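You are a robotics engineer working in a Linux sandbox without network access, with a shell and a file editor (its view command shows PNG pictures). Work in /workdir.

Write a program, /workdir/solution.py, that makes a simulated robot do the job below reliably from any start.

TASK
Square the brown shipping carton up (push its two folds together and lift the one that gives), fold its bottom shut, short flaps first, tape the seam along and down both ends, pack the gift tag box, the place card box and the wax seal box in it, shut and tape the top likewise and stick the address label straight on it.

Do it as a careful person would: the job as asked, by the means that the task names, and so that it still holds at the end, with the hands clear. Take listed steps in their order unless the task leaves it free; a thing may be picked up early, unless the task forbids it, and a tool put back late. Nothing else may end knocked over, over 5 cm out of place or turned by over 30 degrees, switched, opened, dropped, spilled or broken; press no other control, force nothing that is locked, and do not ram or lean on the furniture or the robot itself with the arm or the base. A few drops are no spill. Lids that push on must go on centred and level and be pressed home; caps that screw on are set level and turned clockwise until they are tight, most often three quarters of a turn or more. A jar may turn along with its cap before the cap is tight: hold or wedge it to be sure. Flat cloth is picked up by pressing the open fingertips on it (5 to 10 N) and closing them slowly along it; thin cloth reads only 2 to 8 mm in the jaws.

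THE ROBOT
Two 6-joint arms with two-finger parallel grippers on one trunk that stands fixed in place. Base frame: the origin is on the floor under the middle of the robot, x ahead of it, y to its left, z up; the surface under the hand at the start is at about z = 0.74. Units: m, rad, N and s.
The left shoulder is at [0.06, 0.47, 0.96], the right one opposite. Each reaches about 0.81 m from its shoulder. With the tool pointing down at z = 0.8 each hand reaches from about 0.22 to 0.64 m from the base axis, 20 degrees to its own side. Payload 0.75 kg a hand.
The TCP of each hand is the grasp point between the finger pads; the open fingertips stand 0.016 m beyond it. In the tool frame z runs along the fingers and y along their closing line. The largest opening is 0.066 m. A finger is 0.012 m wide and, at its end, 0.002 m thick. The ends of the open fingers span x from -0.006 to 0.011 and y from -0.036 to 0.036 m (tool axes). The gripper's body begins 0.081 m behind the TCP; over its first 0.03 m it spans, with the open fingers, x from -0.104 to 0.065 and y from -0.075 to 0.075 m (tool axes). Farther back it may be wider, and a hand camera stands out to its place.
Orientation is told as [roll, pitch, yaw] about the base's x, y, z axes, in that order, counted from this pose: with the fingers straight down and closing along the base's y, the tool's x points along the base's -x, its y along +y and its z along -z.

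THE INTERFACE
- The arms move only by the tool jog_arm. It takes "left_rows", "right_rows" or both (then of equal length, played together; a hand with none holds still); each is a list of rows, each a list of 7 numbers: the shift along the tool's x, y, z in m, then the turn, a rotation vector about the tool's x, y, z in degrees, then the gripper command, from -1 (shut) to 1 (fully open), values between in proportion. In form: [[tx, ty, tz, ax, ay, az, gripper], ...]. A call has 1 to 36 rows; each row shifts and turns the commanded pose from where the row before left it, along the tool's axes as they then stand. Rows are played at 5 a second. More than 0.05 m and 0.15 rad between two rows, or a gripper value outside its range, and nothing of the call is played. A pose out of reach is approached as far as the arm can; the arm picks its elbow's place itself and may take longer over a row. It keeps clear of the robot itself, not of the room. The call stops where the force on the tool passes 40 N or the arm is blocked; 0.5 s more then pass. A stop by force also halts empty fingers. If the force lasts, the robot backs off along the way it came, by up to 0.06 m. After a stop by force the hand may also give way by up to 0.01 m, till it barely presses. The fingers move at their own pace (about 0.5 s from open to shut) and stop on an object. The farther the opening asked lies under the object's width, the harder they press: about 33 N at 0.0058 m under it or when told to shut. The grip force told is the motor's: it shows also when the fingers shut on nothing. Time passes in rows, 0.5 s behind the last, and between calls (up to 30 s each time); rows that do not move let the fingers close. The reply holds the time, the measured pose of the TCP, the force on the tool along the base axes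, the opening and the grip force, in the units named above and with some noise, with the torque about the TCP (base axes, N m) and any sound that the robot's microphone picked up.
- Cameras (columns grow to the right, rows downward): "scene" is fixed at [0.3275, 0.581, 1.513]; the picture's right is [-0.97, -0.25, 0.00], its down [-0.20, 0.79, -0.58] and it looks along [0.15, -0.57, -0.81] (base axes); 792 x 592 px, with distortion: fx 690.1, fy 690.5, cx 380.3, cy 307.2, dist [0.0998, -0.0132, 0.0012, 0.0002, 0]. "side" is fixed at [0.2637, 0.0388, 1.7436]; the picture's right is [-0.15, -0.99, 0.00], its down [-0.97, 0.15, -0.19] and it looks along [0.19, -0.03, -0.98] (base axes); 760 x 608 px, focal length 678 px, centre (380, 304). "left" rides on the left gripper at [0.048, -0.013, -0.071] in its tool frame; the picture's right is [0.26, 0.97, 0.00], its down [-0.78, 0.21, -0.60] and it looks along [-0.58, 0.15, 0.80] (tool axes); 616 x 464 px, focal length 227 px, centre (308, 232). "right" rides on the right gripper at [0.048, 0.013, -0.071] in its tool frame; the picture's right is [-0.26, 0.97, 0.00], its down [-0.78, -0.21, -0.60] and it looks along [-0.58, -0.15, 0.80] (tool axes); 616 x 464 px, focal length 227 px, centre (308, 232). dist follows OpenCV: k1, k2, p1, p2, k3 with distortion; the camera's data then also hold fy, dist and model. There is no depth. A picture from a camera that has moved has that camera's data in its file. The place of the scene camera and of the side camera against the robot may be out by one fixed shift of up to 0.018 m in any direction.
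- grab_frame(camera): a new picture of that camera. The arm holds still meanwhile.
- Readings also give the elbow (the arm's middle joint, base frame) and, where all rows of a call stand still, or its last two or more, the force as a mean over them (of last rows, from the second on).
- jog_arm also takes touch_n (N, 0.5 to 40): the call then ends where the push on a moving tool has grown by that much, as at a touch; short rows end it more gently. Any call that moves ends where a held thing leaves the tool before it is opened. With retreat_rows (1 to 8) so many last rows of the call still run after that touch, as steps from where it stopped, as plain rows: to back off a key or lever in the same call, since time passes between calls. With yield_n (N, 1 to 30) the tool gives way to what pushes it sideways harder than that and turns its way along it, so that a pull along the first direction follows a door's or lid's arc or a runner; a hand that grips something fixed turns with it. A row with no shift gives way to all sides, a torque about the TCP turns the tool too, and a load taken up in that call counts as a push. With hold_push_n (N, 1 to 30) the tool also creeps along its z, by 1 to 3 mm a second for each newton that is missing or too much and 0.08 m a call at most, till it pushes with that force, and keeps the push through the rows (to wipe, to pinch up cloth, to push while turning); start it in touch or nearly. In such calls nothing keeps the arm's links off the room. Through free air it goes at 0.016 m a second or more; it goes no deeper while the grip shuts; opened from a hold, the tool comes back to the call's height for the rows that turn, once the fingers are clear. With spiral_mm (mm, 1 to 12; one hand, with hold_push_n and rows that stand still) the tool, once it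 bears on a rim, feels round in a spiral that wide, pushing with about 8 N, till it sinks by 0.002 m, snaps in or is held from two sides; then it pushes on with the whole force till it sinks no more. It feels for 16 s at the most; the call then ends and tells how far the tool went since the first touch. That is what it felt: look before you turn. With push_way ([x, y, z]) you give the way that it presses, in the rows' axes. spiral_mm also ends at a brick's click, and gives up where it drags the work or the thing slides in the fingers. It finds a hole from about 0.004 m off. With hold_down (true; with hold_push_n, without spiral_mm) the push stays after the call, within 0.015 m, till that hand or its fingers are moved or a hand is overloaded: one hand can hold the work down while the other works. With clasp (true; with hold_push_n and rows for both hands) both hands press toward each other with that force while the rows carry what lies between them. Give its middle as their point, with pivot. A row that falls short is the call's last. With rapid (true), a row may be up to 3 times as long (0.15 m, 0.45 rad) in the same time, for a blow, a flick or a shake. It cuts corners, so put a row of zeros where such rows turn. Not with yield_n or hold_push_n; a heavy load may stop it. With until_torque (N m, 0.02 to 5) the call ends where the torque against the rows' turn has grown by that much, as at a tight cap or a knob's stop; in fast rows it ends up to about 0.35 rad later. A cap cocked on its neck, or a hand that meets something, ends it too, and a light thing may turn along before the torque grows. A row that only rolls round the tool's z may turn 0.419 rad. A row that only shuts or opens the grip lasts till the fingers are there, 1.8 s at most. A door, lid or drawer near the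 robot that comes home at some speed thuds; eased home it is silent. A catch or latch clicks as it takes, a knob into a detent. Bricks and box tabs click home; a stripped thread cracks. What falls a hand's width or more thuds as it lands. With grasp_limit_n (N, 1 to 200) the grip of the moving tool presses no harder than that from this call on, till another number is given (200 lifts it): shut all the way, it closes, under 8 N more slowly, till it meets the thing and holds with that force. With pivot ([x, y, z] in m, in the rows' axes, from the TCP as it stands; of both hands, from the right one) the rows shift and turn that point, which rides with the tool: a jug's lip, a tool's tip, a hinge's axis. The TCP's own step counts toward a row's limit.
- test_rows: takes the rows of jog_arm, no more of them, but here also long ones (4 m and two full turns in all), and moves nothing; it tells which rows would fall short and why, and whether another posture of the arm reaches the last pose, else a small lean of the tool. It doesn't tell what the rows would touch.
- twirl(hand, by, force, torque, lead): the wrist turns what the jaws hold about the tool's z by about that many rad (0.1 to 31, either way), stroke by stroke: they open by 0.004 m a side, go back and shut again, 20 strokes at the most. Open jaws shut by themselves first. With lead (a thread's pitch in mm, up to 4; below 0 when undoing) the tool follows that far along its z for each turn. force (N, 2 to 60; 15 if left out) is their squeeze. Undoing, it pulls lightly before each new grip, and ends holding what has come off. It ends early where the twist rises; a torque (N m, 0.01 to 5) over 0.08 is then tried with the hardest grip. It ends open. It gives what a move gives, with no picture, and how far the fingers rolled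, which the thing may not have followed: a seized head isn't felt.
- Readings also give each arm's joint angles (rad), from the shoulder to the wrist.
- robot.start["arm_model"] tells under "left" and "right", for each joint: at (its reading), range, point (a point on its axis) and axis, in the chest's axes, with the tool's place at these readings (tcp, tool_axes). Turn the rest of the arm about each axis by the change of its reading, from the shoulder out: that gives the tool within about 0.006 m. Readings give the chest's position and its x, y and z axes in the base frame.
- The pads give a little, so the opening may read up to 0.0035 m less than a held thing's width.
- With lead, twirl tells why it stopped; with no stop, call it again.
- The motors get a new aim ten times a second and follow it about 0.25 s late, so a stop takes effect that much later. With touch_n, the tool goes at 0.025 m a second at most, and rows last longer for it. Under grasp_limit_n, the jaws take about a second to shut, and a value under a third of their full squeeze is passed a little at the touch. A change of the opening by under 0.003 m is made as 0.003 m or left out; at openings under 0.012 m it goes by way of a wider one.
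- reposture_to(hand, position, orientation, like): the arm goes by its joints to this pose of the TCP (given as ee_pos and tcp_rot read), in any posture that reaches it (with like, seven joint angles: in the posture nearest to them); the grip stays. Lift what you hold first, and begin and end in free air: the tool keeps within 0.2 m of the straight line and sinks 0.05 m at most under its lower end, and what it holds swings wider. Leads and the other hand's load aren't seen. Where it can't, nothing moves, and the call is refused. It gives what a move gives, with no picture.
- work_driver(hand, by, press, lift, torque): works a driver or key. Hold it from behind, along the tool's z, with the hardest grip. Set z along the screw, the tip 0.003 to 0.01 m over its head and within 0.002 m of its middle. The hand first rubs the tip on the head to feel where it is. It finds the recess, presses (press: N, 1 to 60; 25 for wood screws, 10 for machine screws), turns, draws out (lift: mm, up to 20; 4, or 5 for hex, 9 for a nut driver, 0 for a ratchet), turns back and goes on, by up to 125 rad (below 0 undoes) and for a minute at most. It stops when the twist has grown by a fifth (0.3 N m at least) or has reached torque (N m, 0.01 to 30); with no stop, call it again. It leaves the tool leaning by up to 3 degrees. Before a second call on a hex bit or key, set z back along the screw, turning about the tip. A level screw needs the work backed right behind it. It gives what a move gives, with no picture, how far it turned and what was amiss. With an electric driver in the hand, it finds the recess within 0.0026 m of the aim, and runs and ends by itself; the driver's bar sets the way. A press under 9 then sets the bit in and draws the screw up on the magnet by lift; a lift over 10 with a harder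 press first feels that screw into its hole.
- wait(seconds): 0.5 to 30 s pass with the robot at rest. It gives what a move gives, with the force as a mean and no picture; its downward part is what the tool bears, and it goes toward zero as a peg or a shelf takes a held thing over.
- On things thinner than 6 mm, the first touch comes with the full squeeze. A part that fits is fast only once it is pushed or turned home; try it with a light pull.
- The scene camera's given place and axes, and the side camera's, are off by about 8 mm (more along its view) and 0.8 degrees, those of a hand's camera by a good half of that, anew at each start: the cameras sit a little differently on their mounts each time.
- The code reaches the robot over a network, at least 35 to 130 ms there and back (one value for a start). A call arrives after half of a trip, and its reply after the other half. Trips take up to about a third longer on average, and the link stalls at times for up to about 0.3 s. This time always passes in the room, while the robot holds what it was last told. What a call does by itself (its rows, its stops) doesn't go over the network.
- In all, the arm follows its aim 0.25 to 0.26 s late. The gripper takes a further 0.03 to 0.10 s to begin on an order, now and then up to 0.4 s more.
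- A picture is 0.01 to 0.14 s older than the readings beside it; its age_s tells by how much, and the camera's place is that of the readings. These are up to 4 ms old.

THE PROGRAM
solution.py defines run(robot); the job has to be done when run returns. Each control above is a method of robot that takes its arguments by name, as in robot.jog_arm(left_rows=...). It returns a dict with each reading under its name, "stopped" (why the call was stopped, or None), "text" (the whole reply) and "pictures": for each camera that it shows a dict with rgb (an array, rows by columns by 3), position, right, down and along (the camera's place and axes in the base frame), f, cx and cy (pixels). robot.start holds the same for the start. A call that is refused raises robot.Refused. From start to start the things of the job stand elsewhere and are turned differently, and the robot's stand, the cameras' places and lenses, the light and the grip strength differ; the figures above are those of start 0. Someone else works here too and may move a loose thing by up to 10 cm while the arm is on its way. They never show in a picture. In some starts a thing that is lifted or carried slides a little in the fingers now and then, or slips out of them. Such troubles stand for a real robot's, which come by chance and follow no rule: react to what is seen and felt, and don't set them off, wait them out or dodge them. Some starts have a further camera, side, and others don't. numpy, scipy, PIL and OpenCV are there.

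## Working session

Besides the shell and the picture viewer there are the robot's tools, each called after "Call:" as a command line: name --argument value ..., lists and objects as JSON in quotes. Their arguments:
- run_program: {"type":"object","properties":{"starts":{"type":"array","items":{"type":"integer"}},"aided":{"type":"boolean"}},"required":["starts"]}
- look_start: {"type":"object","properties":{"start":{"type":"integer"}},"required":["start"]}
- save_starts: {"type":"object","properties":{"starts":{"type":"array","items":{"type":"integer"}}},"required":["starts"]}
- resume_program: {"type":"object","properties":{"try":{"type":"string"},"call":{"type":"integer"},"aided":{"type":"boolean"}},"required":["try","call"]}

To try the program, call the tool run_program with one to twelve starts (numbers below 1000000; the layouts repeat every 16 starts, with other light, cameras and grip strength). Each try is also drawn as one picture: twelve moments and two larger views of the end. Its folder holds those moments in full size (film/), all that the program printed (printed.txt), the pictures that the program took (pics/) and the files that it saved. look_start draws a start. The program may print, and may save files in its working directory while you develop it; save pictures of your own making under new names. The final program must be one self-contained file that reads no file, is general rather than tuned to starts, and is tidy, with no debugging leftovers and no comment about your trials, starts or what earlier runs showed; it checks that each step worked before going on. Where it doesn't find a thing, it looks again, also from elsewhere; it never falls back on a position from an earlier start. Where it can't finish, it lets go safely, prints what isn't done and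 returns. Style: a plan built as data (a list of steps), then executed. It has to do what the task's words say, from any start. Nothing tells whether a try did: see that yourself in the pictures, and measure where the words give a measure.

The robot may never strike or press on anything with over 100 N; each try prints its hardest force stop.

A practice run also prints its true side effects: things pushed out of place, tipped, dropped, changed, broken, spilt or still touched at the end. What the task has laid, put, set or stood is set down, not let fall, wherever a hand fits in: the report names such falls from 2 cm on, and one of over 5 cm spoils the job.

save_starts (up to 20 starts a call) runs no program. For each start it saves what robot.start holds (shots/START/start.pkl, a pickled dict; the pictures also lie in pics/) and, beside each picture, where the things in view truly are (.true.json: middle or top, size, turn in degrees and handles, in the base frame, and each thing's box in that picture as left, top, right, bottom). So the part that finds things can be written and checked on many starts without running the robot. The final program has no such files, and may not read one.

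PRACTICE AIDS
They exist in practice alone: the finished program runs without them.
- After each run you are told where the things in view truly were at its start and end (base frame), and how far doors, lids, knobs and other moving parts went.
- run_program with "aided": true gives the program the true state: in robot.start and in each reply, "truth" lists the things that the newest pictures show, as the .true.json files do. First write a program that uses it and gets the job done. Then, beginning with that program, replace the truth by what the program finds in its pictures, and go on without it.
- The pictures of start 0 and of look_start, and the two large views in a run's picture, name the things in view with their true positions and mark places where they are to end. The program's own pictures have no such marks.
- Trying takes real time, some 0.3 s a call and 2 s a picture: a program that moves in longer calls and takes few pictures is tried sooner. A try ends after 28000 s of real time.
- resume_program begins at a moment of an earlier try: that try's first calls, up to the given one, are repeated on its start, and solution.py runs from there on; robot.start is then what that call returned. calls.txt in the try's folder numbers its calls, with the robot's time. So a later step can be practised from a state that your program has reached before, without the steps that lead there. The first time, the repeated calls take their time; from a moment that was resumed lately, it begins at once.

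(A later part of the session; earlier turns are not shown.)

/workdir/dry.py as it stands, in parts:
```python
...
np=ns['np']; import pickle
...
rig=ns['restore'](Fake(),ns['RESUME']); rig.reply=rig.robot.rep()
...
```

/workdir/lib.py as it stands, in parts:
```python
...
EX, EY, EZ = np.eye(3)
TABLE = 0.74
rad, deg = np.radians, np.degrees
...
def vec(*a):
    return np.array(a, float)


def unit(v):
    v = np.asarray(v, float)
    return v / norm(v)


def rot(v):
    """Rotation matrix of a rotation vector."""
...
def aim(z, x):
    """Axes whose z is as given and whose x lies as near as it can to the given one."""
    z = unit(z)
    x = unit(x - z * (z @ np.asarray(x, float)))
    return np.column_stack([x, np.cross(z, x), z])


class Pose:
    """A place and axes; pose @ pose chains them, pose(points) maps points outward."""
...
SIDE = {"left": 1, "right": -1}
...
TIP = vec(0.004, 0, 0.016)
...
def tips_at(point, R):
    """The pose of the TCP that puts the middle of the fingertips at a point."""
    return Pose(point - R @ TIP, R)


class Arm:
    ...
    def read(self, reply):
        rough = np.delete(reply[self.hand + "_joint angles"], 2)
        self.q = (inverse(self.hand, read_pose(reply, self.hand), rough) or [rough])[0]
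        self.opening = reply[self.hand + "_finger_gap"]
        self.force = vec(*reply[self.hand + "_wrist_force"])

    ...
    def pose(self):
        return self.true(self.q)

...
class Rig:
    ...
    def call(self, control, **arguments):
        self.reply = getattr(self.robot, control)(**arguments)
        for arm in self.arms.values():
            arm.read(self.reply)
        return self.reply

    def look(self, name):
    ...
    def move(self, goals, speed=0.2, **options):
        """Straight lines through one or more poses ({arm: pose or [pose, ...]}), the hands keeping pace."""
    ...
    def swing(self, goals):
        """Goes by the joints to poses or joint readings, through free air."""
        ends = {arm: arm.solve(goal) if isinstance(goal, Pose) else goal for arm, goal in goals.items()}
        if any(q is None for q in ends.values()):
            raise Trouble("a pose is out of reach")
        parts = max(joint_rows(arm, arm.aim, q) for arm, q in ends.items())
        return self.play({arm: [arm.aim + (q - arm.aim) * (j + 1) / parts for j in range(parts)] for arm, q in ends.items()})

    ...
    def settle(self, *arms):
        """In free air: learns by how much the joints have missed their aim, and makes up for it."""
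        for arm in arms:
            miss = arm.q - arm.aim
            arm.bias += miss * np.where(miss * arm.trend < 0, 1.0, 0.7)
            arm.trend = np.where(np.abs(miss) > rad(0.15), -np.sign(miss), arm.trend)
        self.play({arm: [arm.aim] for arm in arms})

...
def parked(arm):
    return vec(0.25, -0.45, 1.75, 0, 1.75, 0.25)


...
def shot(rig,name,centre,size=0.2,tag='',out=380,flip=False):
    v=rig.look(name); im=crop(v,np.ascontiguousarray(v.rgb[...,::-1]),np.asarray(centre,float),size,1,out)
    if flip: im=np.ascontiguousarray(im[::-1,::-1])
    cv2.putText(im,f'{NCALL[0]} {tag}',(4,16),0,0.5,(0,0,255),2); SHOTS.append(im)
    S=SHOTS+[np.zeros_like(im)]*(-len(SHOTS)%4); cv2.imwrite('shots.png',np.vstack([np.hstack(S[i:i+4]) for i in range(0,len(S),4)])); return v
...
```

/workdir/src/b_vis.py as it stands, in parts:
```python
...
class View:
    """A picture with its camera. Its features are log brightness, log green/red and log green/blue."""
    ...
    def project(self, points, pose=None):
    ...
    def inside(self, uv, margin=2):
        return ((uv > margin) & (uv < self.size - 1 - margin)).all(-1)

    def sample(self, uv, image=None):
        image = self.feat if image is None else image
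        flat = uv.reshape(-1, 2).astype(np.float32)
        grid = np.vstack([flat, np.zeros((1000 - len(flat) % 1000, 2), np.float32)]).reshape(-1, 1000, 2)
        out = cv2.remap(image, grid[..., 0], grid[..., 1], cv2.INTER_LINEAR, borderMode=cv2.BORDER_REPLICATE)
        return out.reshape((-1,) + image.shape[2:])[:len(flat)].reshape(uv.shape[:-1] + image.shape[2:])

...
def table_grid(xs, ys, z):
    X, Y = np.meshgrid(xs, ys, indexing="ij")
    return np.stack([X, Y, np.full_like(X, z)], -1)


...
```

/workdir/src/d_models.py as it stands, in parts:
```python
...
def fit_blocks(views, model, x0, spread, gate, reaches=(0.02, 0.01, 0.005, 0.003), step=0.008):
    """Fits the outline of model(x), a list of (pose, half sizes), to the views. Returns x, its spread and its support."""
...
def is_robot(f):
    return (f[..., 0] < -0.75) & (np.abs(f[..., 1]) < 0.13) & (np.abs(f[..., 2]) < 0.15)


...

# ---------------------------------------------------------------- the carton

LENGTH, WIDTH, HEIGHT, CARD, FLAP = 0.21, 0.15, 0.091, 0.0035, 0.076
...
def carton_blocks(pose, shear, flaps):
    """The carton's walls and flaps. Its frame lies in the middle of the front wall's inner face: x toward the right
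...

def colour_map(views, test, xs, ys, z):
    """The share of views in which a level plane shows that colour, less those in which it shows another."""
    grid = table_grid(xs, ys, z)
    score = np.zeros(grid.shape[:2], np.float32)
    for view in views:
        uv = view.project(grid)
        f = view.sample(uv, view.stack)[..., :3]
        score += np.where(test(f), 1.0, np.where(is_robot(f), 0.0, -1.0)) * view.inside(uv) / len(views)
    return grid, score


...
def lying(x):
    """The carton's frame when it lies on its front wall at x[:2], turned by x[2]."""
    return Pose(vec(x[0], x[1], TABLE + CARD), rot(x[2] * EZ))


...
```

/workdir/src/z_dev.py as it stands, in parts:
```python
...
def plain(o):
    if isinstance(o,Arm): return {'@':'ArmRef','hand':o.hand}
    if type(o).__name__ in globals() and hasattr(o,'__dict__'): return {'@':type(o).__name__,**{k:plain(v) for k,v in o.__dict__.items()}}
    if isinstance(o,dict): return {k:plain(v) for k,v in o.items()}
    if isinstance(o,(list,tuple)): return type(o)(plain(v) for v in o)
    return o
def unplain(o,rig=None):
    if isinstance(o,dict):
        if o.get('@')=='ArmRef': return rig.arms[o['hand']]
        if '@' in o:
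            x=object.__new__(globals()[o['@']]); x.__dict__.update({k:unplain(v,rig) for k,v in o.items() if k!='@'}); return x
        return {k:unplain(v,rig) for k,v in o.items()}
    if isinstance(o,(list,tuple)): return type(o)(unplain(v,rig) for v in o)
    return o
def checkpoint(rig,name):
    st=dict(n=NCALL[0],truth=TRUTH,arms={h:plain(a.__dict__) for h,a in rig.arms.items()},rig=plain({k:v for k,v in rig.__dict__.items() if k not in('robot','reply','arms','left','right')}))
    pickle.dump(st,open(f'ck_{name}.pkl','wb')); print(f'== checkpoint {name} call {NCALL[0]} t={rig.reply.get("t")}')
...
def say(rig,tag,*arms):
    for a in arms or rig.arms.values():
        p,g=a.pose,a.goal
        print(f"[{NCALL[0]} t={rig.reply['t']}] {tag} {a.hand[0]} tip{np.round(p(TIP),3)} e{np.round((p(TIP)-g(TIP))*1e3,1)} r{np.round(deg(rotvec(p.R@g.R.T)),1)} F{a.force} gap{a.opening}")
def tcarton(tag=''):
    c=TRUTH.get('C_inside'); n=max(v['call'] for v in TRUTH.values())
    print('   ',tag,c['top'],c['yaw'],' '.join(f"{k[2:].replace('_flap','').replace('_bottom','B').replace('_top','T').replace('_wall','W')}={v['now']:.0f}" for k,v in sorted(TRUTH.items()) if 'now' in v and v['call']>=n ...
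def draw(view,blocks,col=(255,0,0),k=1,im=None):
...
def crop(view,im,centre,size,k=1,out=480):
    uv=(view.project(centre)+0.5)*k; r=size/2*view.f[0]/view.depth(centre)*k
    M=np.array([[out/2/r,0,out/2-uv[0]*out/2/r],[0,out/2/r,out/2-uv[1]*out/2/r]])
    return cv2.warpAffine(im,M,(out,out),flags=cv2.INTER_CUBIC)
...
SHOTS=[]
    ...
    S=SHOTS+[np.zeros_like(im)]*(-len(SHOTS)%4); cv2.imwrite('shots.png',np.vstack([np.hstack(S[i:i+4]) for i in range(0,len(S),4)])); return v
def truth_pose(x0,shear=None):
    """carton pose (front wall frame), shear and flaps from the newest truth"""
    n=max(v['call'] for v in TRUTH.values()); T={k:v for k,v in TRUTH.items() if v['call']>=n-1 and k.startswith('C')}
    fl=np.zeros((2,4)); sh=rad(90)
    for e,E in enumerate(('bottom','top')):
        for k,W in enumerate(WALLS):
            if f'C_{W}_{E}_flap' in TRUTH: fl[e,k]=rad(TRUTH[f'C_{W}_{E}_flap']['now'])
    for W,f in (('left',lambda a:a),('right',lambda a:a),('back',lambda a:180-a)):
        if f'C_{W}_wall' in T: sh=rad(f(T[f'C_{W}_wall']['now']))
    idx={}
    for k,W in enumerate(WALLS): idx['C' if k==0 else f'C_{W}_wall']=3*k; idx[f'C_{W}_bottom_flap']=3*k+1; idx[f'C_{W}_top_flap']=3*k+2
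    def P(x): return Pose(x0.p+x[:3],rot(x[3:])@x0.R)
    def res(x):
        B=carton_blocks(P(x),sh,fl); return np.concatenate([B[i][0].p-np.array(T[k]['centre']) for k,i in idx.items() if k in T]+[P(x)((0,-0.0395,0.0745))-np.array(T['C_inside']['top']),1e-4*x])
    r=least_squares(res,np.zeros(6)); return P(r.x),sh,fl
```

```bash
cd /workdir
cat src/b_vis.py | sed -n 1,140p
```

```text
# ---------------------------------------------------------------- pictures

def camera_pose(picture):
    axes = np.column_stack([picture["right"], picture["down"], picture["along"]])
    return Pose(picture["position"], Rotation.from_matrix(axes).as_matrix())


class View:
    """A picture with its camera. Its features are log brightness, log green/red and log green/blue."""

    def __init__(self, name, picture, pose, white=(5.45, 0, 0.02)):
        self.name, self.pose, self.rgb = name, pose, np.asarray(picture["rgb"])
        self.f = vec(picture["f"], picture.get("fy", picture["f"]))
        self.c = vec(picture["cx"], picture["cy"])
        self.dist = picture.get("dist")
        self.size = vec(*self.rgb.shape[1::-1])
        self.log = log = np.log(cv2.GaussianBlur(self.rgb.astype(np.float32), (0, 0), 0.6) + 12)
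        self.feat = np.dstack([log.mean(2), log[..., 1] - log[..., 0], log[..., 1] - log[..., 2]])
        self.balance(white)

    def balance(self, white):
        """Stacks the features, counted from those of the bare table, on the picture's own colours."""
        self.white = white
        self.stack = np.dstack([self.feat - np.float32(white), np.exp(self.log)])

    def depth(self, points):
        return (np.asarray(points) - self.pose.p) @ self.pose.R[:, 2]

    def project(self, points, pose=None):
        pose = pose or self.pose
        X = (np.asarray(points, float) - pose.p) @ pose.R
        xy = X[..., :2] / np.maximum(X[..., 2:], 1e-3)
        if self.dist is not None:
            k1, k2, p1, p2, k3 = self.dist
            x, y = xy[..., 0], xy[..., 1]
            r2 = np.minimum(x * x + y * y, 2.0)
            k = 1 + r2 * (k1 + r2 * (k2 + r2 * k3))
            xy = np.stack([x * k + 2 * p1 * x * y + p2 * (r2 + 2 * x * x),
                           y * k + p1 * (r2 + 2 * y * y) + 2 * p2 * x * y], -1)
        return xy * self.f + self.c

    def inside(self, uv, margin=2):
        return ((uv > margin) & (uv < self.size - 1 - margin)).all(-1)

    def sample(self, uv, image=None):
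        image = self.feat if image is None else image
        flat = uv.reshape(-1, 2).astype(np.float32)
        grid = np.vstack([flat, np.zeros((1000 - len(flat) % 1000, 2), np.float32)]).reshape(-1, 1000, 2)
        out = cv2.remap(image, grid[..., 0], grid[..., 1], cv2.INTER_LINEAR, borderMode=cv2.BORDER_REPLICATE)
        return out.reshape((-1,) + image.shape[2:])[:len(flat)].reshape(uv.shape[:-1] + image.shape[2:])

    def across(self, points, along, outward):
        """Where edge points lie in the picture, the edge's normal there, and pixels per metre along it."""
        uv = self.project(points)
        t = self.project(points + 1e-3 * along) - uv
        n = t[:, ::-1] * (-1, 1) / (norm(t, axis=1, keepdims=True) + 1e-12)
        k = ((self.project(points + 1e-3 * outward) - uv) * n).sum(1)
        return uv, n * np.where(k < 0, -1, 1)[:, None], np.abs(k) * 1e3

    def profile(self, uv, n, reach, image=None):
        """Half-pixel steps across an edge: the steps, what is seen there, and whether it is in the picture."""
        d = np.arange(-reach, reach + 0.01, 0.5)
        line = uv[:, None] + d[None, :, None] * n[:, None]
        t = (n[:, ::-1] * (-1.5, 1.5))[:, None]
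        return d, sum(self.sample(line + k * t, image) for k in (-1, 0, 1)) / 3, self.inside(line)


def peak(d, score):
    """Place and height of each row's highest score."""
    k = np.clip(score.argmax(1), 1, len(d) - 2)
    a, b, c = (score[np.arange(len(k)), k + j] for j in (-1, 0, 1))
    return d[k] + 0.5 * np.clip(0.5 * (a - c) / np.minimum(a - 2 * b + c, -1e-9), -1, 1), b * (b >= a) * (b >= c)


def along_lines(lines, step):
    """Points on (from, to, outward) lines, with the lines' directions and outward directions."""
    out = []
    for a, b, outward in lines:
        a, b = np.asarray(a, float), np.asarray(b, float)
        k = max(2, round(norm(b - a) / step))
        out.append([a + (b - a) * ((np.arange(k) + 0.5) / k)[:, None], np.tile(unit(b - a), (k, 1)),
                    np.tile(vec(*outward), (k, 1))])
    return [np.vstack(part) for part in zip(*out)]


def soften(r):
    """Residuals whose squares sum to a Cauchy loss."""
    return np.sign(r) * np.sqrt(np.log1p(r * r))


def table_grid(xs, ys, z):
    X, Y = np.meshgrid(xs, ys, indexing="ij")
    return np.stack([X, Y, np.full_like(X, z)], -1)


# ---------------------------------------------------------------- the cutting mat, as a ruler for all cameras

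MAT_HALF = vec(0.2, 0.22, 0)
MAT_RIM = along_lines([((k * 0.2, -0.22, 0), (k * 0.2, 0.22, 0), (k, 0, 0)) for k in (1, -1)]
                      + [((-0.2, k * 0.22, 0), (0.2, k * 0.22, 0), (0, k, 0)) for k in (1, -1)], 0.005)
MAT_GRID = along_lines([((x, -0.2, 0), (x, 0.2, 0), EX) for x in np.arange(-0.18, 0.18, 0.05)]
                       + [((-0.18, y, 0), (0.18, y, 0), EY) for y in np.arange(-0.2, 0.21, 0.05)], 0.01)


def find_mat(views):
    """Middle of the mat: the place that holds the most green and the least bare table."""
    grid = table_grid(np.arange(0.1, 1.0, 0.004), np.arange(-0.5, 0.5, 0.004), TABLE)
    score = np.zeros(grid.shape[:2], np.float32)
    for view in views:
        uv = view.project(grid)
        f = view.sample(uv)
        bare = (f[..., 0] > 4.9) & (np.abs(f[..., 1]) < 0.1) & (f[..., 2] < 0.15)
        score += ((f[..., 1] > 0.18) * 1.0 - bare) * view.inside(uv) / len(views)
    score = cv2.boxFilter(score, -1, (110, 100))
    return grid[np.unravel_index(score.argmax(), score.shape)] if score.max() > 0.08 else None


def mat_marks(view, mat, reach, grid):
    """Points of the mat's rim or grid lines, with where they are seen and the normal there."""
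    points, along, outward = MAT_GRID if grid else MAT_RIM
    points = points + mat
    uv, n, scale = view.across(points, along, outward)
    ok = view.inside(uv, 6 if grid else -reach) & (view.depth(points) > 0.03) & (scale > (300 if grid else 100))
    points, uv, n = points[ok], uv[ok], n[ok]
    if not len(points):
        return points, uv, n
    d, f, seen = view.profile(uv, n, reach + 3)
    if grid:
        a, mid, b = f[:, 2:-10], f[:, 6:-6], f[:, 10:-2]
        good = (np.minimum(a[..., 1], b[..., 1]) > 0.15) & (np.abs(a[..., 0] - b[..., 0]) < 0.12)
        score = (mid[..., 0] - 0.5 * (a[..., 0] + b[..., 0])) / 0.03
    else:
        a, b, light = f[:, :-12], f[:, 12:], np.exp(f[..., 0])
        good = ((a[..., 1] - b[..., 1] > 0.12) & (a[..., 1] > 0.1) & (b[..., 0] - a[..., 0] > 0.15)
                & (b[..., 2] < 0.17) & seen[:, :-12] & seen[:, 12:])
        score = (light[:, 7:-5] - light[:, 5:-7]) / 6
    off, height = peak(d[6:-6], score * good)
    return points[height > 1], (uv + off[:, None] * n)[height > 1], n[height > 1]
```

```bash
cd /workdir && python3 - <<'EOF'
s=open('src/d_models.py').read()
i=s.index('def colour_map(')
s=s[:i]+'''def surface(blocks, step):
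    """Points spread over the middle planes of flat blocks."""
    def spread(half):
        count = max(2, round(2 * half / step))
        return np.linspace(-half + 0.003, half - 0.003, count)

    return np.vstack([pose(table_grid(spread(half[0]), spread(half[1]), 0).reshape(-1, 3)) for pose, half in blocks])


class Carton:
    """Where the carton is. Its stance is "lying" on its front wall, "upturned" on its top flaps or "upright" on its
    shut bottom. x holds its place, the heading of its length, its shear and the angles of the four flaps that are
    toward the robot (lying) or up (standing): near, right, far and left."""

    def __init__(self, stance, x):
        self.stance, self.x = stance, np.r_[x, np.zeros(8 - len(x))]
        self.shear, self.flaps = self.x[3], self.x[4:]
        self.level = level(self.x)                      # on the table, under the front wall's or the carton's middle
        self.u, self.w = self.level.R[:, 0], self.level.R[:, 1]
        self.rim = HEIGHT + (FLAP if stance == "upturned" else CARD / 2)
        if stance == "lying":
            self.pose = self.level + CARD * EZ
        else:
            half = WIDTH / 2 * vec(np.cos(self.shear), np.sin(self.shear), 0)
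            self.pose = self.level @ Pose((self.rim - HEIGHT / 2) * EZ - half, rot(-np.pi / 2 * EX))

    def blocks(self):
        return carton_blocks(self.pose, self.shear, [self.flaps, [np.pi / 2 * (self.stance == "upright")] * 4])

    def fitted(self, views, spread, reaches=(0.01, 0.005, 0.003)):
        """The carton near this one whose outline fits the views best, and how much of its outline was found."""
        x, _, support = fit_blocks(views, lambda x: Carton(self.stance, x).blocks(), self.x, np.asarray(spread) + 1e-6,
                                   card_edge, reaches)
        return Carton(self.stance, x), support


def find_carton(views, stance, shears, flaps, middle, yaw):
    """Looks for the carton in that stance and with those flaps, within 0.2 m of the middle and 50 degrees of the yaw."""
    found = []
    for shear in shears:
        points = surface(Carton(stance, np.r_[0, 0, 0, shear, flaps]).blocks(), 0.04) - TABLE * EZ
        found.append((*search(views, [(is_card, points)], middle, 0.2, yaw, rad(50)), shear))
    score, x, shear = max(found, key=lambda f: f[0])
    spread = np.r_[0.01, 0.01, 0.05, 0.1 if len(shears) > 1 else 0.05, [0.03] * 4]
    carton, support = Carton(stance, np.r_[x, shear, flaps]).fitted(views, spread, (0.015, 0.008, 0.004, 0.003))
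    return carton, score, support
'''
j=s.index('# ---------------------------------------------------------------- the carton')
s=s[:j]+'''def level(x):
    """The frame on the table at x[:2], turned by x[2]."""
    return Pose(vec(x[0], x[1], TABLE), rot(x[2] * EZ))


def likeness(view, test):
    """A picture that is 1 where the colour passes the test, 0 where the robot may hide it, and -1 elsewhere."""
    if test not in view.maps:
        f = view.stack[..., :3]
        view.maps[test] = cv2.GaussianBlur(np.where(test(f), 1, np.where(is_robot(f), 0, -1)).astype(np.float32), (0, 0), 1.5)
    return view.maps[test]


def agreement(views, test, points):
    """For each point, the mean over the views of its likeness."""
    total = 0
    for view in views:
        uv = view.project(points)
        total = total + view.sample(uv, likeness(view, test)) * view.inside(uv)
    return total / len(views)


def search(views, parts, middle, reach, yaw, turn, cell=0.025, step=rad(12)):
    """The score, place and yaw at which a thing's parts, [(colour test, points)], fall best on their colours."""
    best = vec(middle[0], middle[1], yaw)
    for _ in range(4):
        shifts = np.arange(-np.ceil(reach / cell), np.ceil(reach / cell) + 1) * cell
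        places = table_grid(best[0] + shifts, best[1] + shifts, TABLE).reshape(-1, 3)
        yaws = best[2] + np.arange(-np.ceil(turn / step), np.ceil(turn / step) + 1) * step
        scores = np.array([np.mean([agreement(views, test, places[:, None] + points @ rot(a * EZ).T).mean(1)
                                    for test, points in parts], 0) for a in yaws])
        k, j = np.unravel_index(scores.argmax(), scores.shape)
        best, reach, turn, cell, step = np.r_[places[j, :2], yaws[k]], cell, step, cell / 2, step / 2
    return scores.max(), best


'''+s[j:]
open('src/d_models.py','w').write(s)
s=open('src/b_vis.py').read()
s=s.replace("""        self.white = white
""","""        self.white, self.maps = white, {}
""")
open('src/b_vis.py','w').write(s)
s=open('src/z_dev.py').read()
s=s[:s.index('def truth_pose')]
s+='''def lying(x): return level(x)+CARD*EZ
def tilt(d,t): return d*np.sin(rad(t))-EZ*np.cos(rad(t))
def show(views,blocks,centre,size=0.45,tag='',out=380):
    for v in views:
        im=crop(v,draw(v,blocks,k=2),np.asarray(centre,float),size,2,out)
        cv2.putText(im,f'{NCALL[0]} {tag}',(4,16),0,0.5,(0,0,255),2); SHOTS.append(im)
    S=SHOTS+[np.zeros_like(im)]*(-len(SHOTS)%4); cv2.imwrite('shots.png',np.vstack([np.hstack(S[i:i+4]) for i in range(0,len(S),4)]))
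def cs(c): return f'{c.stance} {np.round(c.x[:2],4)} {np.round(deg(c.x[2:]),1)}'
def keep(views,name): pickle.dump([plain({k:v for k,v in dict(name=w.name,rgb=w.rgb,f=w.f,c=w.c,dist=w.dist,pose=w.pose,white=w.white).items()}) for w in views],open(f'views_{name}.pkl','wb'))
def kept(path):
    out=[]
    for d in unplain(pickle.load(open(path,'rb'))): out.append(View(d['name'],dict(rgb=d['rgb'],f=d['f'][0],fy=d['f'][1],cx=d['c'][0],cy=d['c'][1],dist=d['dist']),d['pose'],d['white']))
    return out
'''
open('src/z_dev.py','w').write(s)
EOF
cat > src/f_steps.py <<'EOF'
# ---------------------------------------------------------------- looking and getting about

def slant(toward, degrees):
    """The direction that leans so far from straight down."""
    return np.asarray(toward) * np.sin(rad(degrees)) - EZ * np.cos(rad(degrees))


def watching(arm, middle):
    """The pose, clear over everything on the table, from which a hand's camera sees the work."""
    toward = unit(vec(0.6, -0.8 * arm.side, 0))
    return tips_at(vec(middle[0], middle[1], TABLE + 0.31) - 0.25 * toward, aim(slant(toward, 24), -toward))


def survey(rig, middle):
    """Takes both hands to where they watch from, and returns a view of each camera."""
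    for arm in rig.arms.values():
        arm.grip, arm.push, arm.point = 1.0, np.zeros(3), TIP
    rig.swing({arm: watching(arm, middle) for arm in rig.arms.values()})
    return [rig.look(name) for name in (*rig.fixed, *SIDE)]


EOF
cat > e.py <<'EOF'
RESUME='/workdir/runs/032_start15/ck_squared.pkl'
def main(rig):
    L,R=rig.left,rig.right; W=vec(0.46,0,0)
    V=survey(rig,W); keep(V,'slant'); t=time.time()
    c,sc,sup=find_carton(V,'lying',rad(np.arange(10,101,15)),np.zeros(4),rig.mat,rad(-90)); print(cs(c),sc,sup,time.time()-t); tcarton()
    show(V,c.blocks(),c.level((0.03,0,0.05)))
    u,v=c.u,c.w; r=0.045
    p=c.pose((-0.105+r*np.cos(c.shear),0,r*np.sin(c.shear)+0.004)); RL=aim(slant(u,18),-u)
    rig.move({L:[tips_at(p+0.15*EZ-0.015*u,RL),tips_at(p-0.015*u,RL)]}); rig.settle(L)
    rig.move({L:tips_at(p+0.09*u,RL)},0.06); say(rig,'pushed',L)
    rig.move({L:tips_at(p+0.05*u+0.2*EZ,RL)})
    V=survey(rig,W)
    c,sc,sup=find_carton(V,'lying',rad(np.arange(10,101,15)),np.zeros(4),rig.mat,rad(-90)); print(cs(c),sc,sup); tcarton()
    show(V,c.blocks(),c.level((0.03,0,0.05)))
    rig.carton=c; checkpoint(rig,'pushed')
EOF
./mk e.py && python3 dry.py
```

```text
dry ok, t= 12.0
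```

```bash
cd /workdir && cat >> e.py <<'EOF'
    o,u,v=c.level.p,c.u,c.w
    def wall(t,r=0.135): 
        a=rad(t); return tips_at(o+0.105*u+CARD*EZ+r*(np.cos(a)*u+np.sin(a)*EZ)+0.004*(np.sin(a)*u-np.cos(a)*EZ),aim(slant(-u,min(60,15+0.8*t)),u))
    EP=vec(0.008,0,0.016); RL=aim(slant(v,53),-EZ); pin=Pose(o-0.107*v+CARD*EZ-RL@EP,RL); L.point=EP
    t0=deg(c.shear); R.grip=-1
    rig.move({L:[pin+(0.2*EZ-0.05*v),pin+(0.02*EZ-0.03*v)],R:[wall(t0)+(0.05*u+0.12*EZ),wall(t0)+0.04*u]}); rig.settle(L,R)
    rig.move({L:pin+0.008*EZ},0.08); rig.move({L:pin},0.04); L.push=-10*EZ; rig.move({L:pin+-0.001*EZ},0.02); say(rig,'pin',L); shot(rig,'left',pin.p,0.2,flip=True)
    R.push=-2*u
    rig.move({R:[wall(t) for t in np.linspace(t0,136,11)]},0.1); rig.call('wait',seconds=8); say(rig,'bent'); shot(rig,'side',o,0.5); tcarton()
    R.push=0*u
    rig.move({R:[wall(t) for t in (120,105,90,78)]},0.1)
    L.push=0*EZ; rig.move({L:[pin+0.008*EZ,pin+(0.03*EZ-0.04*v),pin+(0.2*EZ-0.06*v)],R:[R.goal,R.goal+(0.04*u+0.03*EZ),R.goal+(0.06*u+0.12*EZ)]})
    V=survey(rig,W); keep(V,'square')
    c,sc,sup=find_carton(V,'lying',rad(np.arange(10,101,15)),np.zeros(4),rig.mat,rad(-90)); print(cs(c),sc,sup); tcarton()
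    show(V[2:],c.blocks(),c.level((0.0,0,0.08)))
    rig.carton=c; checkpoint(rig,'square')
EOF
./mk e.py && python3 dry.py
```

```text
dry ok, t= 41.00000000000001
```

Call:
resume_program --try "032_start15" --call 60 --aided true

```text
start 15: the program ran to its end; ended at 126 s after 30 calls; force stops 0; side effects: none; picture: runs/033_start15/film.png
truly, at the start (base frame, m): brown shipping carton middle [0.482, 0.034, 0.742], turned -87.0 degrees; gift tag box middle [0.605, -0.354, 0.764], turned -165.0 degrees; brown shipping carton inside top [0.443, 0.032, 0.818], turned -87.0 degrees; place card box middle [0.462, -0.381, 0.763], turned -165.0 degrees; wax seal box middle [0.513, -0.29, 0.766], turned -165.0 degrees; address label middle [0.383, 0.266, 0.815], turned -103.0 degrees; brown shipping carton left bottom flap middle [0.401, 0.06, 0.748], turned to 0.0 degrees (shut 90.0, open 0.0); brown shipping carton front bottom flap middle [0.399, 0.029, 0.742], turned to 0.0 degrees (shut 90.0, open 0.0); brown shipping carton left wall middle [0.481, 0.064, 0.748], turned to 2.0 degrees (shut 90.0, open 0.0); label feeder middle [0.427, 0.256, 0.777], turned -103.0 degrees; brown shipping carton back bottom flap middle [0.406, -0.12, 0.751], turned to 0.0 degrees (shut 90.0, open 0.0); brown shipping carton left top flap middle [0.561, 0.068, 0.748], turned to 0.0 degrees (shut 90.0, open 0.0); brown shipping carton front top flap middle [0.566, 0.038, 0.742], turned to 0.0 degrees (shut 90.0, open 0.0); brown shipping carton back wall middle [0.49, -0.116, 0.751], turned to 178.0 degrees (shut 90.0, open 0.0); brown shipping carton back top flap middle [0.574, -0.112, 0.751], turned to 0.0 degrees (shut 90.0, open 0.0); red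 tape gun middle [0.58, 0.33, 0.769], turned -90.0 degrees
truly, at the end (base frame, m): brown shipping carton middle [0.497, 0.017, 0.742], turned -84.0 degrees; gift tag box middle [0.605, -0.354, 0.764], turned -165.0 degrees; place card box middle [0.462, -0.381, 0.763], turned -165.0 degrees; wax seal box middle [0.511, -0.267, 0.766], turned -166.0 degrees; address label middle [0.383, 0.266, 0.815], turned -103.0 degrees; brown shipping carton left bottom flap middle [0.408, 0.111, 0.819], turned to 0.3 degrees (shut 90.0, open 0.0); brown shipping carton back bottom flap middle [0.415, 0.0, 0.895], turned to 0.0 degrees (shut 90.0, open 0.0); brown shipping carton right bottom flap middle [0.429, -0.102, 0.818], turned to -0.0 degrees (shut 90.0, open 0.0); brown shipping carton left wall middle [0.487, 0.119, 0.819], turned to 86.4 degrees (shut 90.0, open 0.0); label feeder middle [0.427, 0.256, 0.777], turned -103.0 degrees; brown shipping carton back wall middle [0.498, 0.008, 0.895], turned to 93.6 degrees (shut 90.0, open 0.0); brown shipping carton right wall middle [0.508, -0.094, 0.818], turned to 86.4 degrees (shut 90.0, open 0.0); brown shipping carton left top flap middle [0.567, 0.126, 0.819], turned to 0.2 degrees (shut 90.0, open 0.0); brown shipping carton back top flap middle [0.582, 0.016, 0.895], turned to 0.0 degrees (shut 90.0, open 0.0); brown shipping carton front bottom flap middle [0.414, 0.009, 0.742], turned to -0.0 degrees (shut 90.0, open 0.0); brown shipping carton right top flap middle [0.588, -0.086, 0.818], turned to 0.0 degrees (shut 90.0, open 0.0)
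truly, parts that move: brown shipping carton left bottom flap turns from 90 (shut) to 0 (open) degrees: 0 at the start, 0 to 0.3 on the way, 0.3 at the end; brown shipping carton front bottom flap turns from 90 (shut) to 0 (open) degrees: 0 at the start, -4.2 to 0 on the way, -0 at the end; brown shipping carton left wall turns from 90 (shut) to 0 (open) degrees: 2 at the start, 2 to 131.9 on the way, 86.4 at the end; brown shipping carton back bottom flap turns from 90 (shut) to 0 (open) degrees: 0 at the start, 0 to 0 on the way, 0 at the end; brown shipping carton left top flap turns from 90 (shut) to 0 (open) degrees: 0 at the start, 0 to 0.2 on the way, 0.2 at the end; brown shipping carton front top flap turns from 90 (shut) to 0 (open) degrees: 0 at the start, 0 to 1.8 on the way, 1.3 at the end; brown shipping carton back wall turns from 90 (shut) to 0 (open) degrees: 178 at the start, 48.1 to 178 on the way, 93.6 at the end; brown shipping carton back top flap turns from 90 (shut) to 0 (open) degrees: 0 at the start, 0 to 0 on the way, 0 at the end
```

```bash
cd /workdir && ./last
```

```text
## runs/033_start15
lying [0.4899 0.0693] [-85.   34.6   1.1   0.5   0.3  -2. ] 0.8361234 0.6760752688172043 0.9887599945068359
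     [0.445, 0.066, 0.818] -85.0 backB=0 backT=0 backW=145 frontB=0 leftB=0 leftT=0 leftW=35 rightB=-0 rightW=35
[68 t=90.0] pushed l tip[0.493 0.05  0.773] e[ 1.6  2.6 -0.3] r[ 0.3 -0.1  0.5] F[-11.4   9.7   1.6] gap0.066
lying [0.494  0.0113] [-84.   20.8   2.2   1.3   0.4  -1.2] 0.9054285 0.6893732970027248
     [0.45, 0.006, 0.818] -84.0 backB=0 backT=0 backW=160 frontB=0 leftB=0 leftT=0 leftW=20 rightB=-0 rightT=0 rightW=20
== checkpoint pushed call 74 t=93.8
[79 t=103.5] pin l tip[ 0.393 -0.003  0.748] e[ 2.5 -3.   2.6] r[ 0.  -0.4 -0.9] F[-2.1  7.4 15.1] gap0.066
[82 t=117.9] bent l tip[ 0.393 -0.004  0.749] e[ 2.7 -4.4  3.5] r[ 0.4 -0.5 -1.2] F[-2.2  2.2 14.1] gap0.066
[82 t=117.9] bent r tip[ 0.502 -0.004  0.849] e[ 7.  -4.8  8.3] r[ 0.6  0.1 -0.7] F[ -9.7 -13.4   8.6] gap0.0
     [0.459, 0.013, 0.822] -84.0 backB=0 backT=0 backW=48 frontB=-4 frontT=2 leftB=0 leftT=0 leftW=132 rightB=-0 rightT=0 rightW=132
lying [0.5199 0.0257] [-173.8   89.4    0.     0.    -1.1   -0.7] 0.77255136 0.21142857142857144
     [0.458, 0.013, 0.819] -84.0 backB=0 backT=0 backW=94 frontB=-0 leftB=0 leftT=0 leftW=86 rightB=-0 rightT=0 rightW=86
== checkpoint square call 90 t=125.5
```

View /workdir/v/s.png

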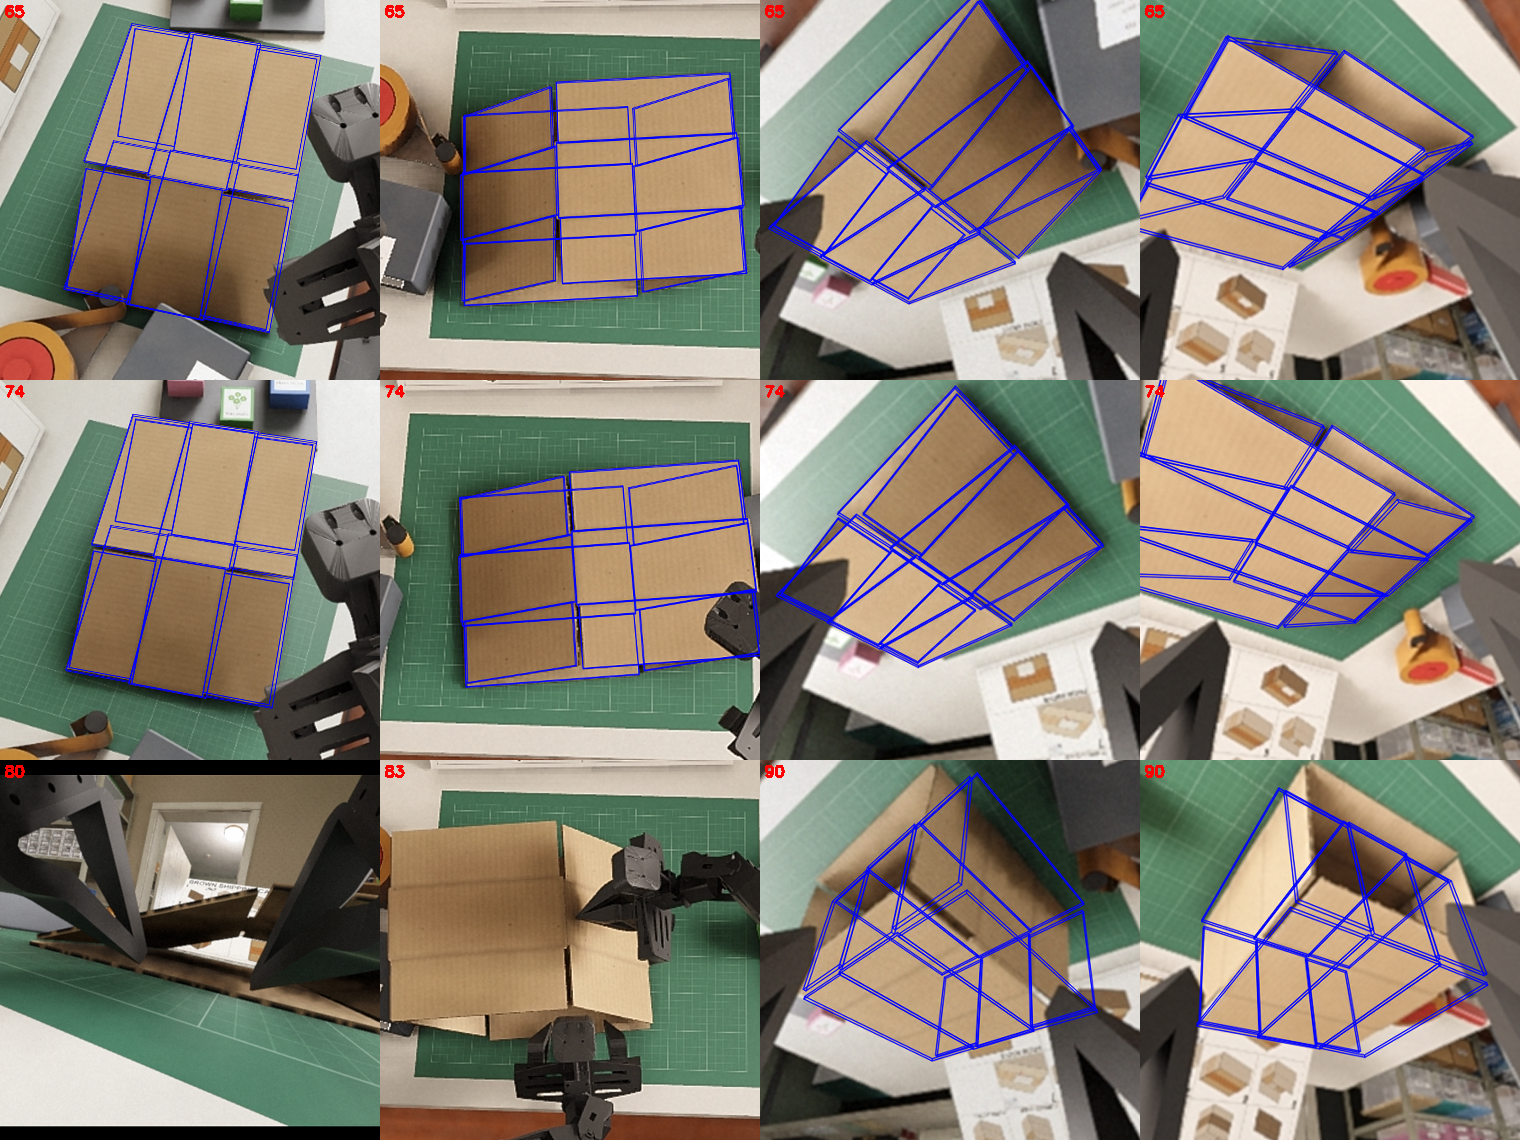

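```bash
cd /workdir
python3 - <<'EOF'
s=open('src/d_models.py').read()
i=s.index('def find_carton(')
s=s[:i]+'''def find_carton(views, stance, shears, flaps, middle, yaws):
    """Looks for the carton in that stance and with those flaps, within 0.2 m of the middle."""
    found = []
    for shear in shears:
        points = surface(Carton(stance, np.r_[0, 0, 0, shear, flaps]).blocks(), 0.04) - TABLE * EZ
        found += [(*search(views, [(is_card, points)], middle, 0.2, yaw, 0), shear) for yaw in yaws]
    spread = np.r_[0.01, 0.01, 0.1, 0.1 if len(shears) > 1 else 0.05, [0.03] * 4]
    fits = [Carton(stance, np.r_[x, shear, flaps]).fitted(views, spread, (0.02, 0.01, 0.005, 0.003))
            for _, x, shear in sorted(found, key=lambda f: -f[0])[:4]]
    return max(fits, key=lambda f: f[1])
'''
s=s.replace("cell, step, cell / 2, step / 2","cell, step / 2, cell / 2, step / 2")
open('src/d_models.py','w').write(s)
EOF
./mk; cat > t.py <<'EOF'
from lib import *
for n in ('slant','square'):
    V=kept(f'runs/033_start15/views_{n}.pkl')
    for W in (V,V[2:],[V[0]]+V[2:]):
        t=time.time(); c,sup=find_carton(W,'lying',rad(np.arange(10,101,20)),np.zeros(4),vec(.52,0,0),rad(vec(-120,-100,-80,-60))); print(cs(c),sup,time.time()-t)
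show(V,c.blocks(),c.level((0,0,0.08)))
EOF
python3 t.py
```

```text
lying [0.4899 0.0693] [-85.   34.6   1.1   0.5   0.2  -2. ] 0.6792452830188679 1.4267196655273438
lying [0.491  0.0694] [-84.9  34.5  -0.6   0.2   0.7  -1. ] 0.6505681818181818 1.1566238403320312
lying [0.4899 0.0692] [-85.   34.6   1.4   0.9   0.6  -1.1] 0.647834274952919 1.377478837966919
lying [0.5026 0.0175] [-84.3  86.2   1.9   1.2   1.6   1.5] 0.7769985974754559 1.544464349746704
lying [0.5041 0.0169] [-84.5  86.6  -0.3  -1.2  -0.2  -0.8] 0.6986301369863014 1.1116859912872314
lying [0.5026 0.0173] [-84.3  86.3   2.3  -0.7   1.5  -0.6] 0.7771739130434783 1.2780873775482178
```

```bash
cd /workdir && cat > e.py <<'EOF'
RESUME='/workdir/runs/033_start15/ck_square.pkl'
EM=vec(-0.001,0,0.016)
def grip_on(side,spot,d,lean):
    z=np.cos(rad(lean))*side*EX-np.sin(rad(lean))*d; Rg=aim(z,-d); return Pose(spot-Rg@EM,Rg)
def main(rig):
    L,R=rig.left,rig.right; W=vec(0.44,0,0)
    c=Carton('lying',vec(0.5026,0.0175,rad(-84.3),rad(86.2)))
    M=c.pose@Pose(WIDTH/2*vec(np.cos(c.shear),0,np.sin(c.shear)))
    d=unit(vec(0,-1,1)); G={a:grip_on(a.side,vec(-a.side*0.1085+0.04/np.tan(c.shear),-0.005,0.04),d,38) for a in (L,R)}
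    for a in G: a.grip=0.55; a.point=EM
    def held(M,out=0): return {a:M@(G[a]+-out*a.side*EX) for a in G}
    rig.swing({a:p+0.08*EZ for a,p in held(M,0.04).items()}); rig.move(held(M,0.02)); rig.settle(L,R); say(rig,'beside')
    rig.move(held(M),0.05)
    for a in G: a.push=8*a.side*c.u
    rig.move(held(M,-0.001),0.02); say(rig,'clasp')
    end=vec(0.42,-0.01,0); yaw=rad(-90)
    def at(t,lift):
        al=np.pi/2*t; p=M.p+(end-M.p)*t; p[2]=TABLE+0.0785*np.cos(al)+0.1215*np.sin(al)+lift
        return Pose(p,rot((c.x[2]+(yaw-c.x[2])*t)*EZ)@rot(-al*EX))
    def carry(Ms,speed=0.12): rig.move({a:[held(m,-0.001)[a] for m in Ms] for a in G},speed)
    carry([at(t,0.025) for t in np.linspace(0,0.5,5)]); say(rig,'half'); shot(rig,'scene',M.p,0.5); tcarton()
    carry([at(t,0.025) for t in np.linspace(0.625,1,4)]); say(rig,'up'); shot(rig,'scene',at(1,0).p,0.5); tcarton()
    carry([at(1,0.001)],0.04); say(rig,'down'); shot(rig,'scene',at(1,0).p,0.5); tcarton()
    for a in G: a.push=0*EX
    rig.move(held(at(1,0.001),0.03),0.06); rig.move({a:p+0.15*EZ for a,p in held(at(1,0),0.07).items()})
    V=survey(rig,W); keep(V,'stand'); tcarton()
    c,sup=find_carton(V,'upturned',[rad(90)],np.zeros(4),W,rad(vec(-110,-90,-70))); print(cs(c),sup)
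    show(V,c.blocks(),c.level((0,0,0.12)))
    rig.carton=c; checkpoint(rig,'stand')
EOF
./mk e.py && python3 dry.py
```

```text
dry ok, t= 23.599999999999998
```

Call:
resume_program --try "033_start15" --call 90 --aided true

```text
start 15: the program ran to its end; ended at 152 s after 18 calls; force stops 0; side effects: none; picture: runs/034_start15/film.png
truly, at the start (base frame, m): brown shipping carton middle [0.482, 0.034, 0.742], turned -87.0 degrees; gift tag box middle [0.605, -0.354, 0.764], turned -165.0 degrees; brown shipping carton inside top [0.443, 0.032, 0.818], turned -87.0 degrees; place card box middle [0.462, -0.381, 0.763], turned -165.0 degrees; wax seal box middle [0.513, -0.29, 0.766], turned -165.0 degrees; address label middle [0.383, 0.266, 0.815], turned -103.0 degrees; brown shipping carton left bottom flap middle [0.401, 0.06, 0.748], turned to 0.0 degrees (shut 90.0, open 0.0); brown shipping carton front bottom flap middle [0.399, 0.029, 0.742], turned to 0.0 degrees (shut 90.0, open 0.0); brown shipping carton left wall middle [0.481, 0.064, 0.748], turned to 2.0 degrees (shut 90.0, open 0.0); label feeder middle [0.427, 0.256, 0.777], turned -103.0 degrees; brown shipping carton back bottom flap middle [0.406, -0.12, 0.751], turned to 0.0 degrees (shut 90.0, open 0.0); brown shipping carton left top flap middle [0.561, 0.068, 0.748], turned to 0.0 degrees (shut 90.0, open 0.0); brown shipping carton front top flap middle [0.566, 0.038, 0.742], turned to 0.0 degrees (shut 90.0, open 0.0); brown shipping carton back wall middle [0.49, -0.116, 0.751], turned to 178.0 degrees (shut 90.0, open 0.0); brown shipping carton back top flap middle [0.574, -0.112, 0.751], turned to 0.0 degrees (shut 90.0, open 0.0); red tape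 gun middle [0.58, 0.33, 0.769], turned -90.0 degrees
truly, at the end (base frame, m): brown shipping carton middle [0.496, 0.077, 0.742], turned -90.0 degrees; gift tag box middle [0.605, -0.354, 0.764], turned -165.0 degrees; place card box middle [0.462, -0.381, 0.763], turned -165.0 degrees; wax seal box middle [0.511, -0.267, 0.766], turned -166.0 degrees; address label middle [0.383, 0.266, 0.815], turned -103.0 degrees; brown shipping carton back bottom flap middle [0.412, 0.06, 0.894], turned to 0.0 degrees (shut 90.0, open 0.0); brown shipping carton left bottom flap middle [0.416, 0.175, 0.818], turned to 0.3 degrees (shut 90.0, open 0.0); brown shipping carton back wall middle [0.496, 0.06, 0.894], turned to 96.6 degrees (shut 90.0, open 0.0); brown shipping carton right bottom flap middle [0.416, -0.039, 0.818], turned to 0.3 degrees (shut 90.0, open 0.0); brown shipping carton left wall middle [0.496, 0.175, 0.818], turned to 83.4 degrees (shut 90.0, open 0.0); label feeder middle [0.427, 0.256, 0.777], turned -103.0 degrees; brown shipping carton right wall middle [0.496, -0.039, 0.818], turned to 83.4 degrees (shut 90.0, open 0.0); brown shipping carton front bottom flap middle [0.412, 0.077, 0.743], turned to 1.3 degrees (shut 90.0, open 0.0); brown shipping carton back top flap middle [0.58, 0.06, 0.894], turned to 0.1 degrees (shut 90.0, open 0.0); brown shipping carton left top flap middle [0.576, 0.175, 0.818], turned to 0.2 degrees (shut 90.0, open 0.0); brown shipping carton right top flap middle [0.576, -0.039, 0.818], turned to -0.0 degrees (shut 90.0, open 0.0)
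truly, parts that move: brown shipping carton left bottom flap turns from 90 (shut) to 0 (open) degrees: 0 at the start, 0 to 0.3 on the way, 0.3 at the end; brown shipping carton front bottom flap turns from 90 (shut) to 0 (open) degrees: 0 at the start, -4.2 to 1.3 on the way, 1.3 at the end; brown shipping carton left wall turns from 90 (shut) to 0 (open) degrees: 2 at the start, 2 to 131.9 on the way, 83.4 at the end; brown shipping carton back bottom flap turns from 90 (shut) to 0 (open) degrees: 0 at the start, 0 to 0 on the way, 0 at the end; brown shipping carton left top flap turns from 90 (shut) to 0 (open) degrees: 0 at the start, 0 to 0.2 on the way, 0.2 at the end; brown shipping carton front top flap turns from 90 (shut) to 0 (open) degrees: 0 at the start, 0 to 1.8 on the way, 1.3 at the end; brown shipping carton back wall turns from 90 (shut) to 0 (open) degrees: 178 at the start, 48.1 to 178 on the way, 96.6 at the end; brown shipping carton back top flap turns from 90 (shut) to 0 (open) degrees: 0 at the start, 0 to 0.1 on the way, 0.1 at the end
```

```bash
cd /workdir && ./last
```

```text
## runs/034_start15
[93 t=131.8] beside l tip[0.489 0.14  0.857] e[ 0.7 -0.7  1.4] r[-0.  -0.   0.1] F[ 1.3  1.  -6.3] gap0.0508
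[93 t=131.8] beside r tip[ 0.514 -0.12   0.855] e[-0.7  1.6 -0.4] r[ 0.1 -0.3  0.3] F[-6.5 -2.5  2.9] gap0.0508
[95 t=133.6] clasp l tip[0.491 0.121 0.854] e[ 0.9  1.1 -1.4] r[ 0.3 -0.1  0.1] F[-8.3 12.6  2.9] gap0.0508
[95 t=133.6] clasp r tip[ 0.516 -0.104  0.854] e[ 4.  -4.  -1.9] r[-0.1  0.  -0.7] F[ -5.6 -11.8   2.8] gap0.0508
[96 t=137.1] half l tip[0.466 0.091 0.937] e[-14.6 -19.6   3.1] r[-0.6 -0.  -1.9] F[-9.4  4.3  0.1] gap0.0508
[96 t=137.1] half r tip[ 0.475 -0.088  0.936] e[-16.6  22.2   1.3] r[ 0.8 -0.1  2.9] F[-9.5 -3.7  0.9] gap0.0508
     [0.461, 0.062, 0.818] -84.0 backB=0 backT=0 backW=106 frontB=1 leftB=0 leftT=0 leftW=74 rightB=0 rightT=-0 rightW=74
[98 t=140.3] up l tip[0.443 0.074 0.904] e[-14.2 -24.   15.1] r[-2.4 -0.9 -2. ] F[-10.    2.3   7.5] gap0.0505
[98 t=140.3] up r tip[ 0.443 -0.102  0.892] e[-14.1  20.8   3.2] r[1.1 0.1 2.4] F[-11.4  -4.7   1.4] gap0.0508
     [0.45, 0.077, 0.818] -90.0 backB=0 backT=0 backW=116 frontB=1 leftB=0 leftT=0 leftW=64 rightB=0 rightT=-0 rightW=64
[100 t=141.8] down l tip[0.441 0.063 0.895] e[-16.2 -35.2  30.5] r[-5.3 -3.5 -3.1] F[-1.8 -5.  17.6] gap0.0499
[100 t=141.8] down r tip[ 0.445 -0.106  0.868] e[-11.9  17.1   3.4] r[1.1 0.1 1.7] F[ 1.6 -1.   2.7] gap0.0508
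     [0.449, 0.078, 0.818] -90.0 backB=0 backT=0 backW=123 frontB=1 leftB=0 leftT=0 leftW=57 rightB=0 rightT=-0 rightW=57
     [0.456, 0.077, 0.818] -90.0 backB=0 backT=0 backW=97 frontB=1 leftB=0 leftT=0 leftW=83 rightB=0 rightT=-0 rightW=83
upturned [0.4568 0.0749] [-87.   97.   -5.   -1.5  -0.3  -1. ] 0.11297539149888143
== checkpoint stand call 108 t=150.9
```

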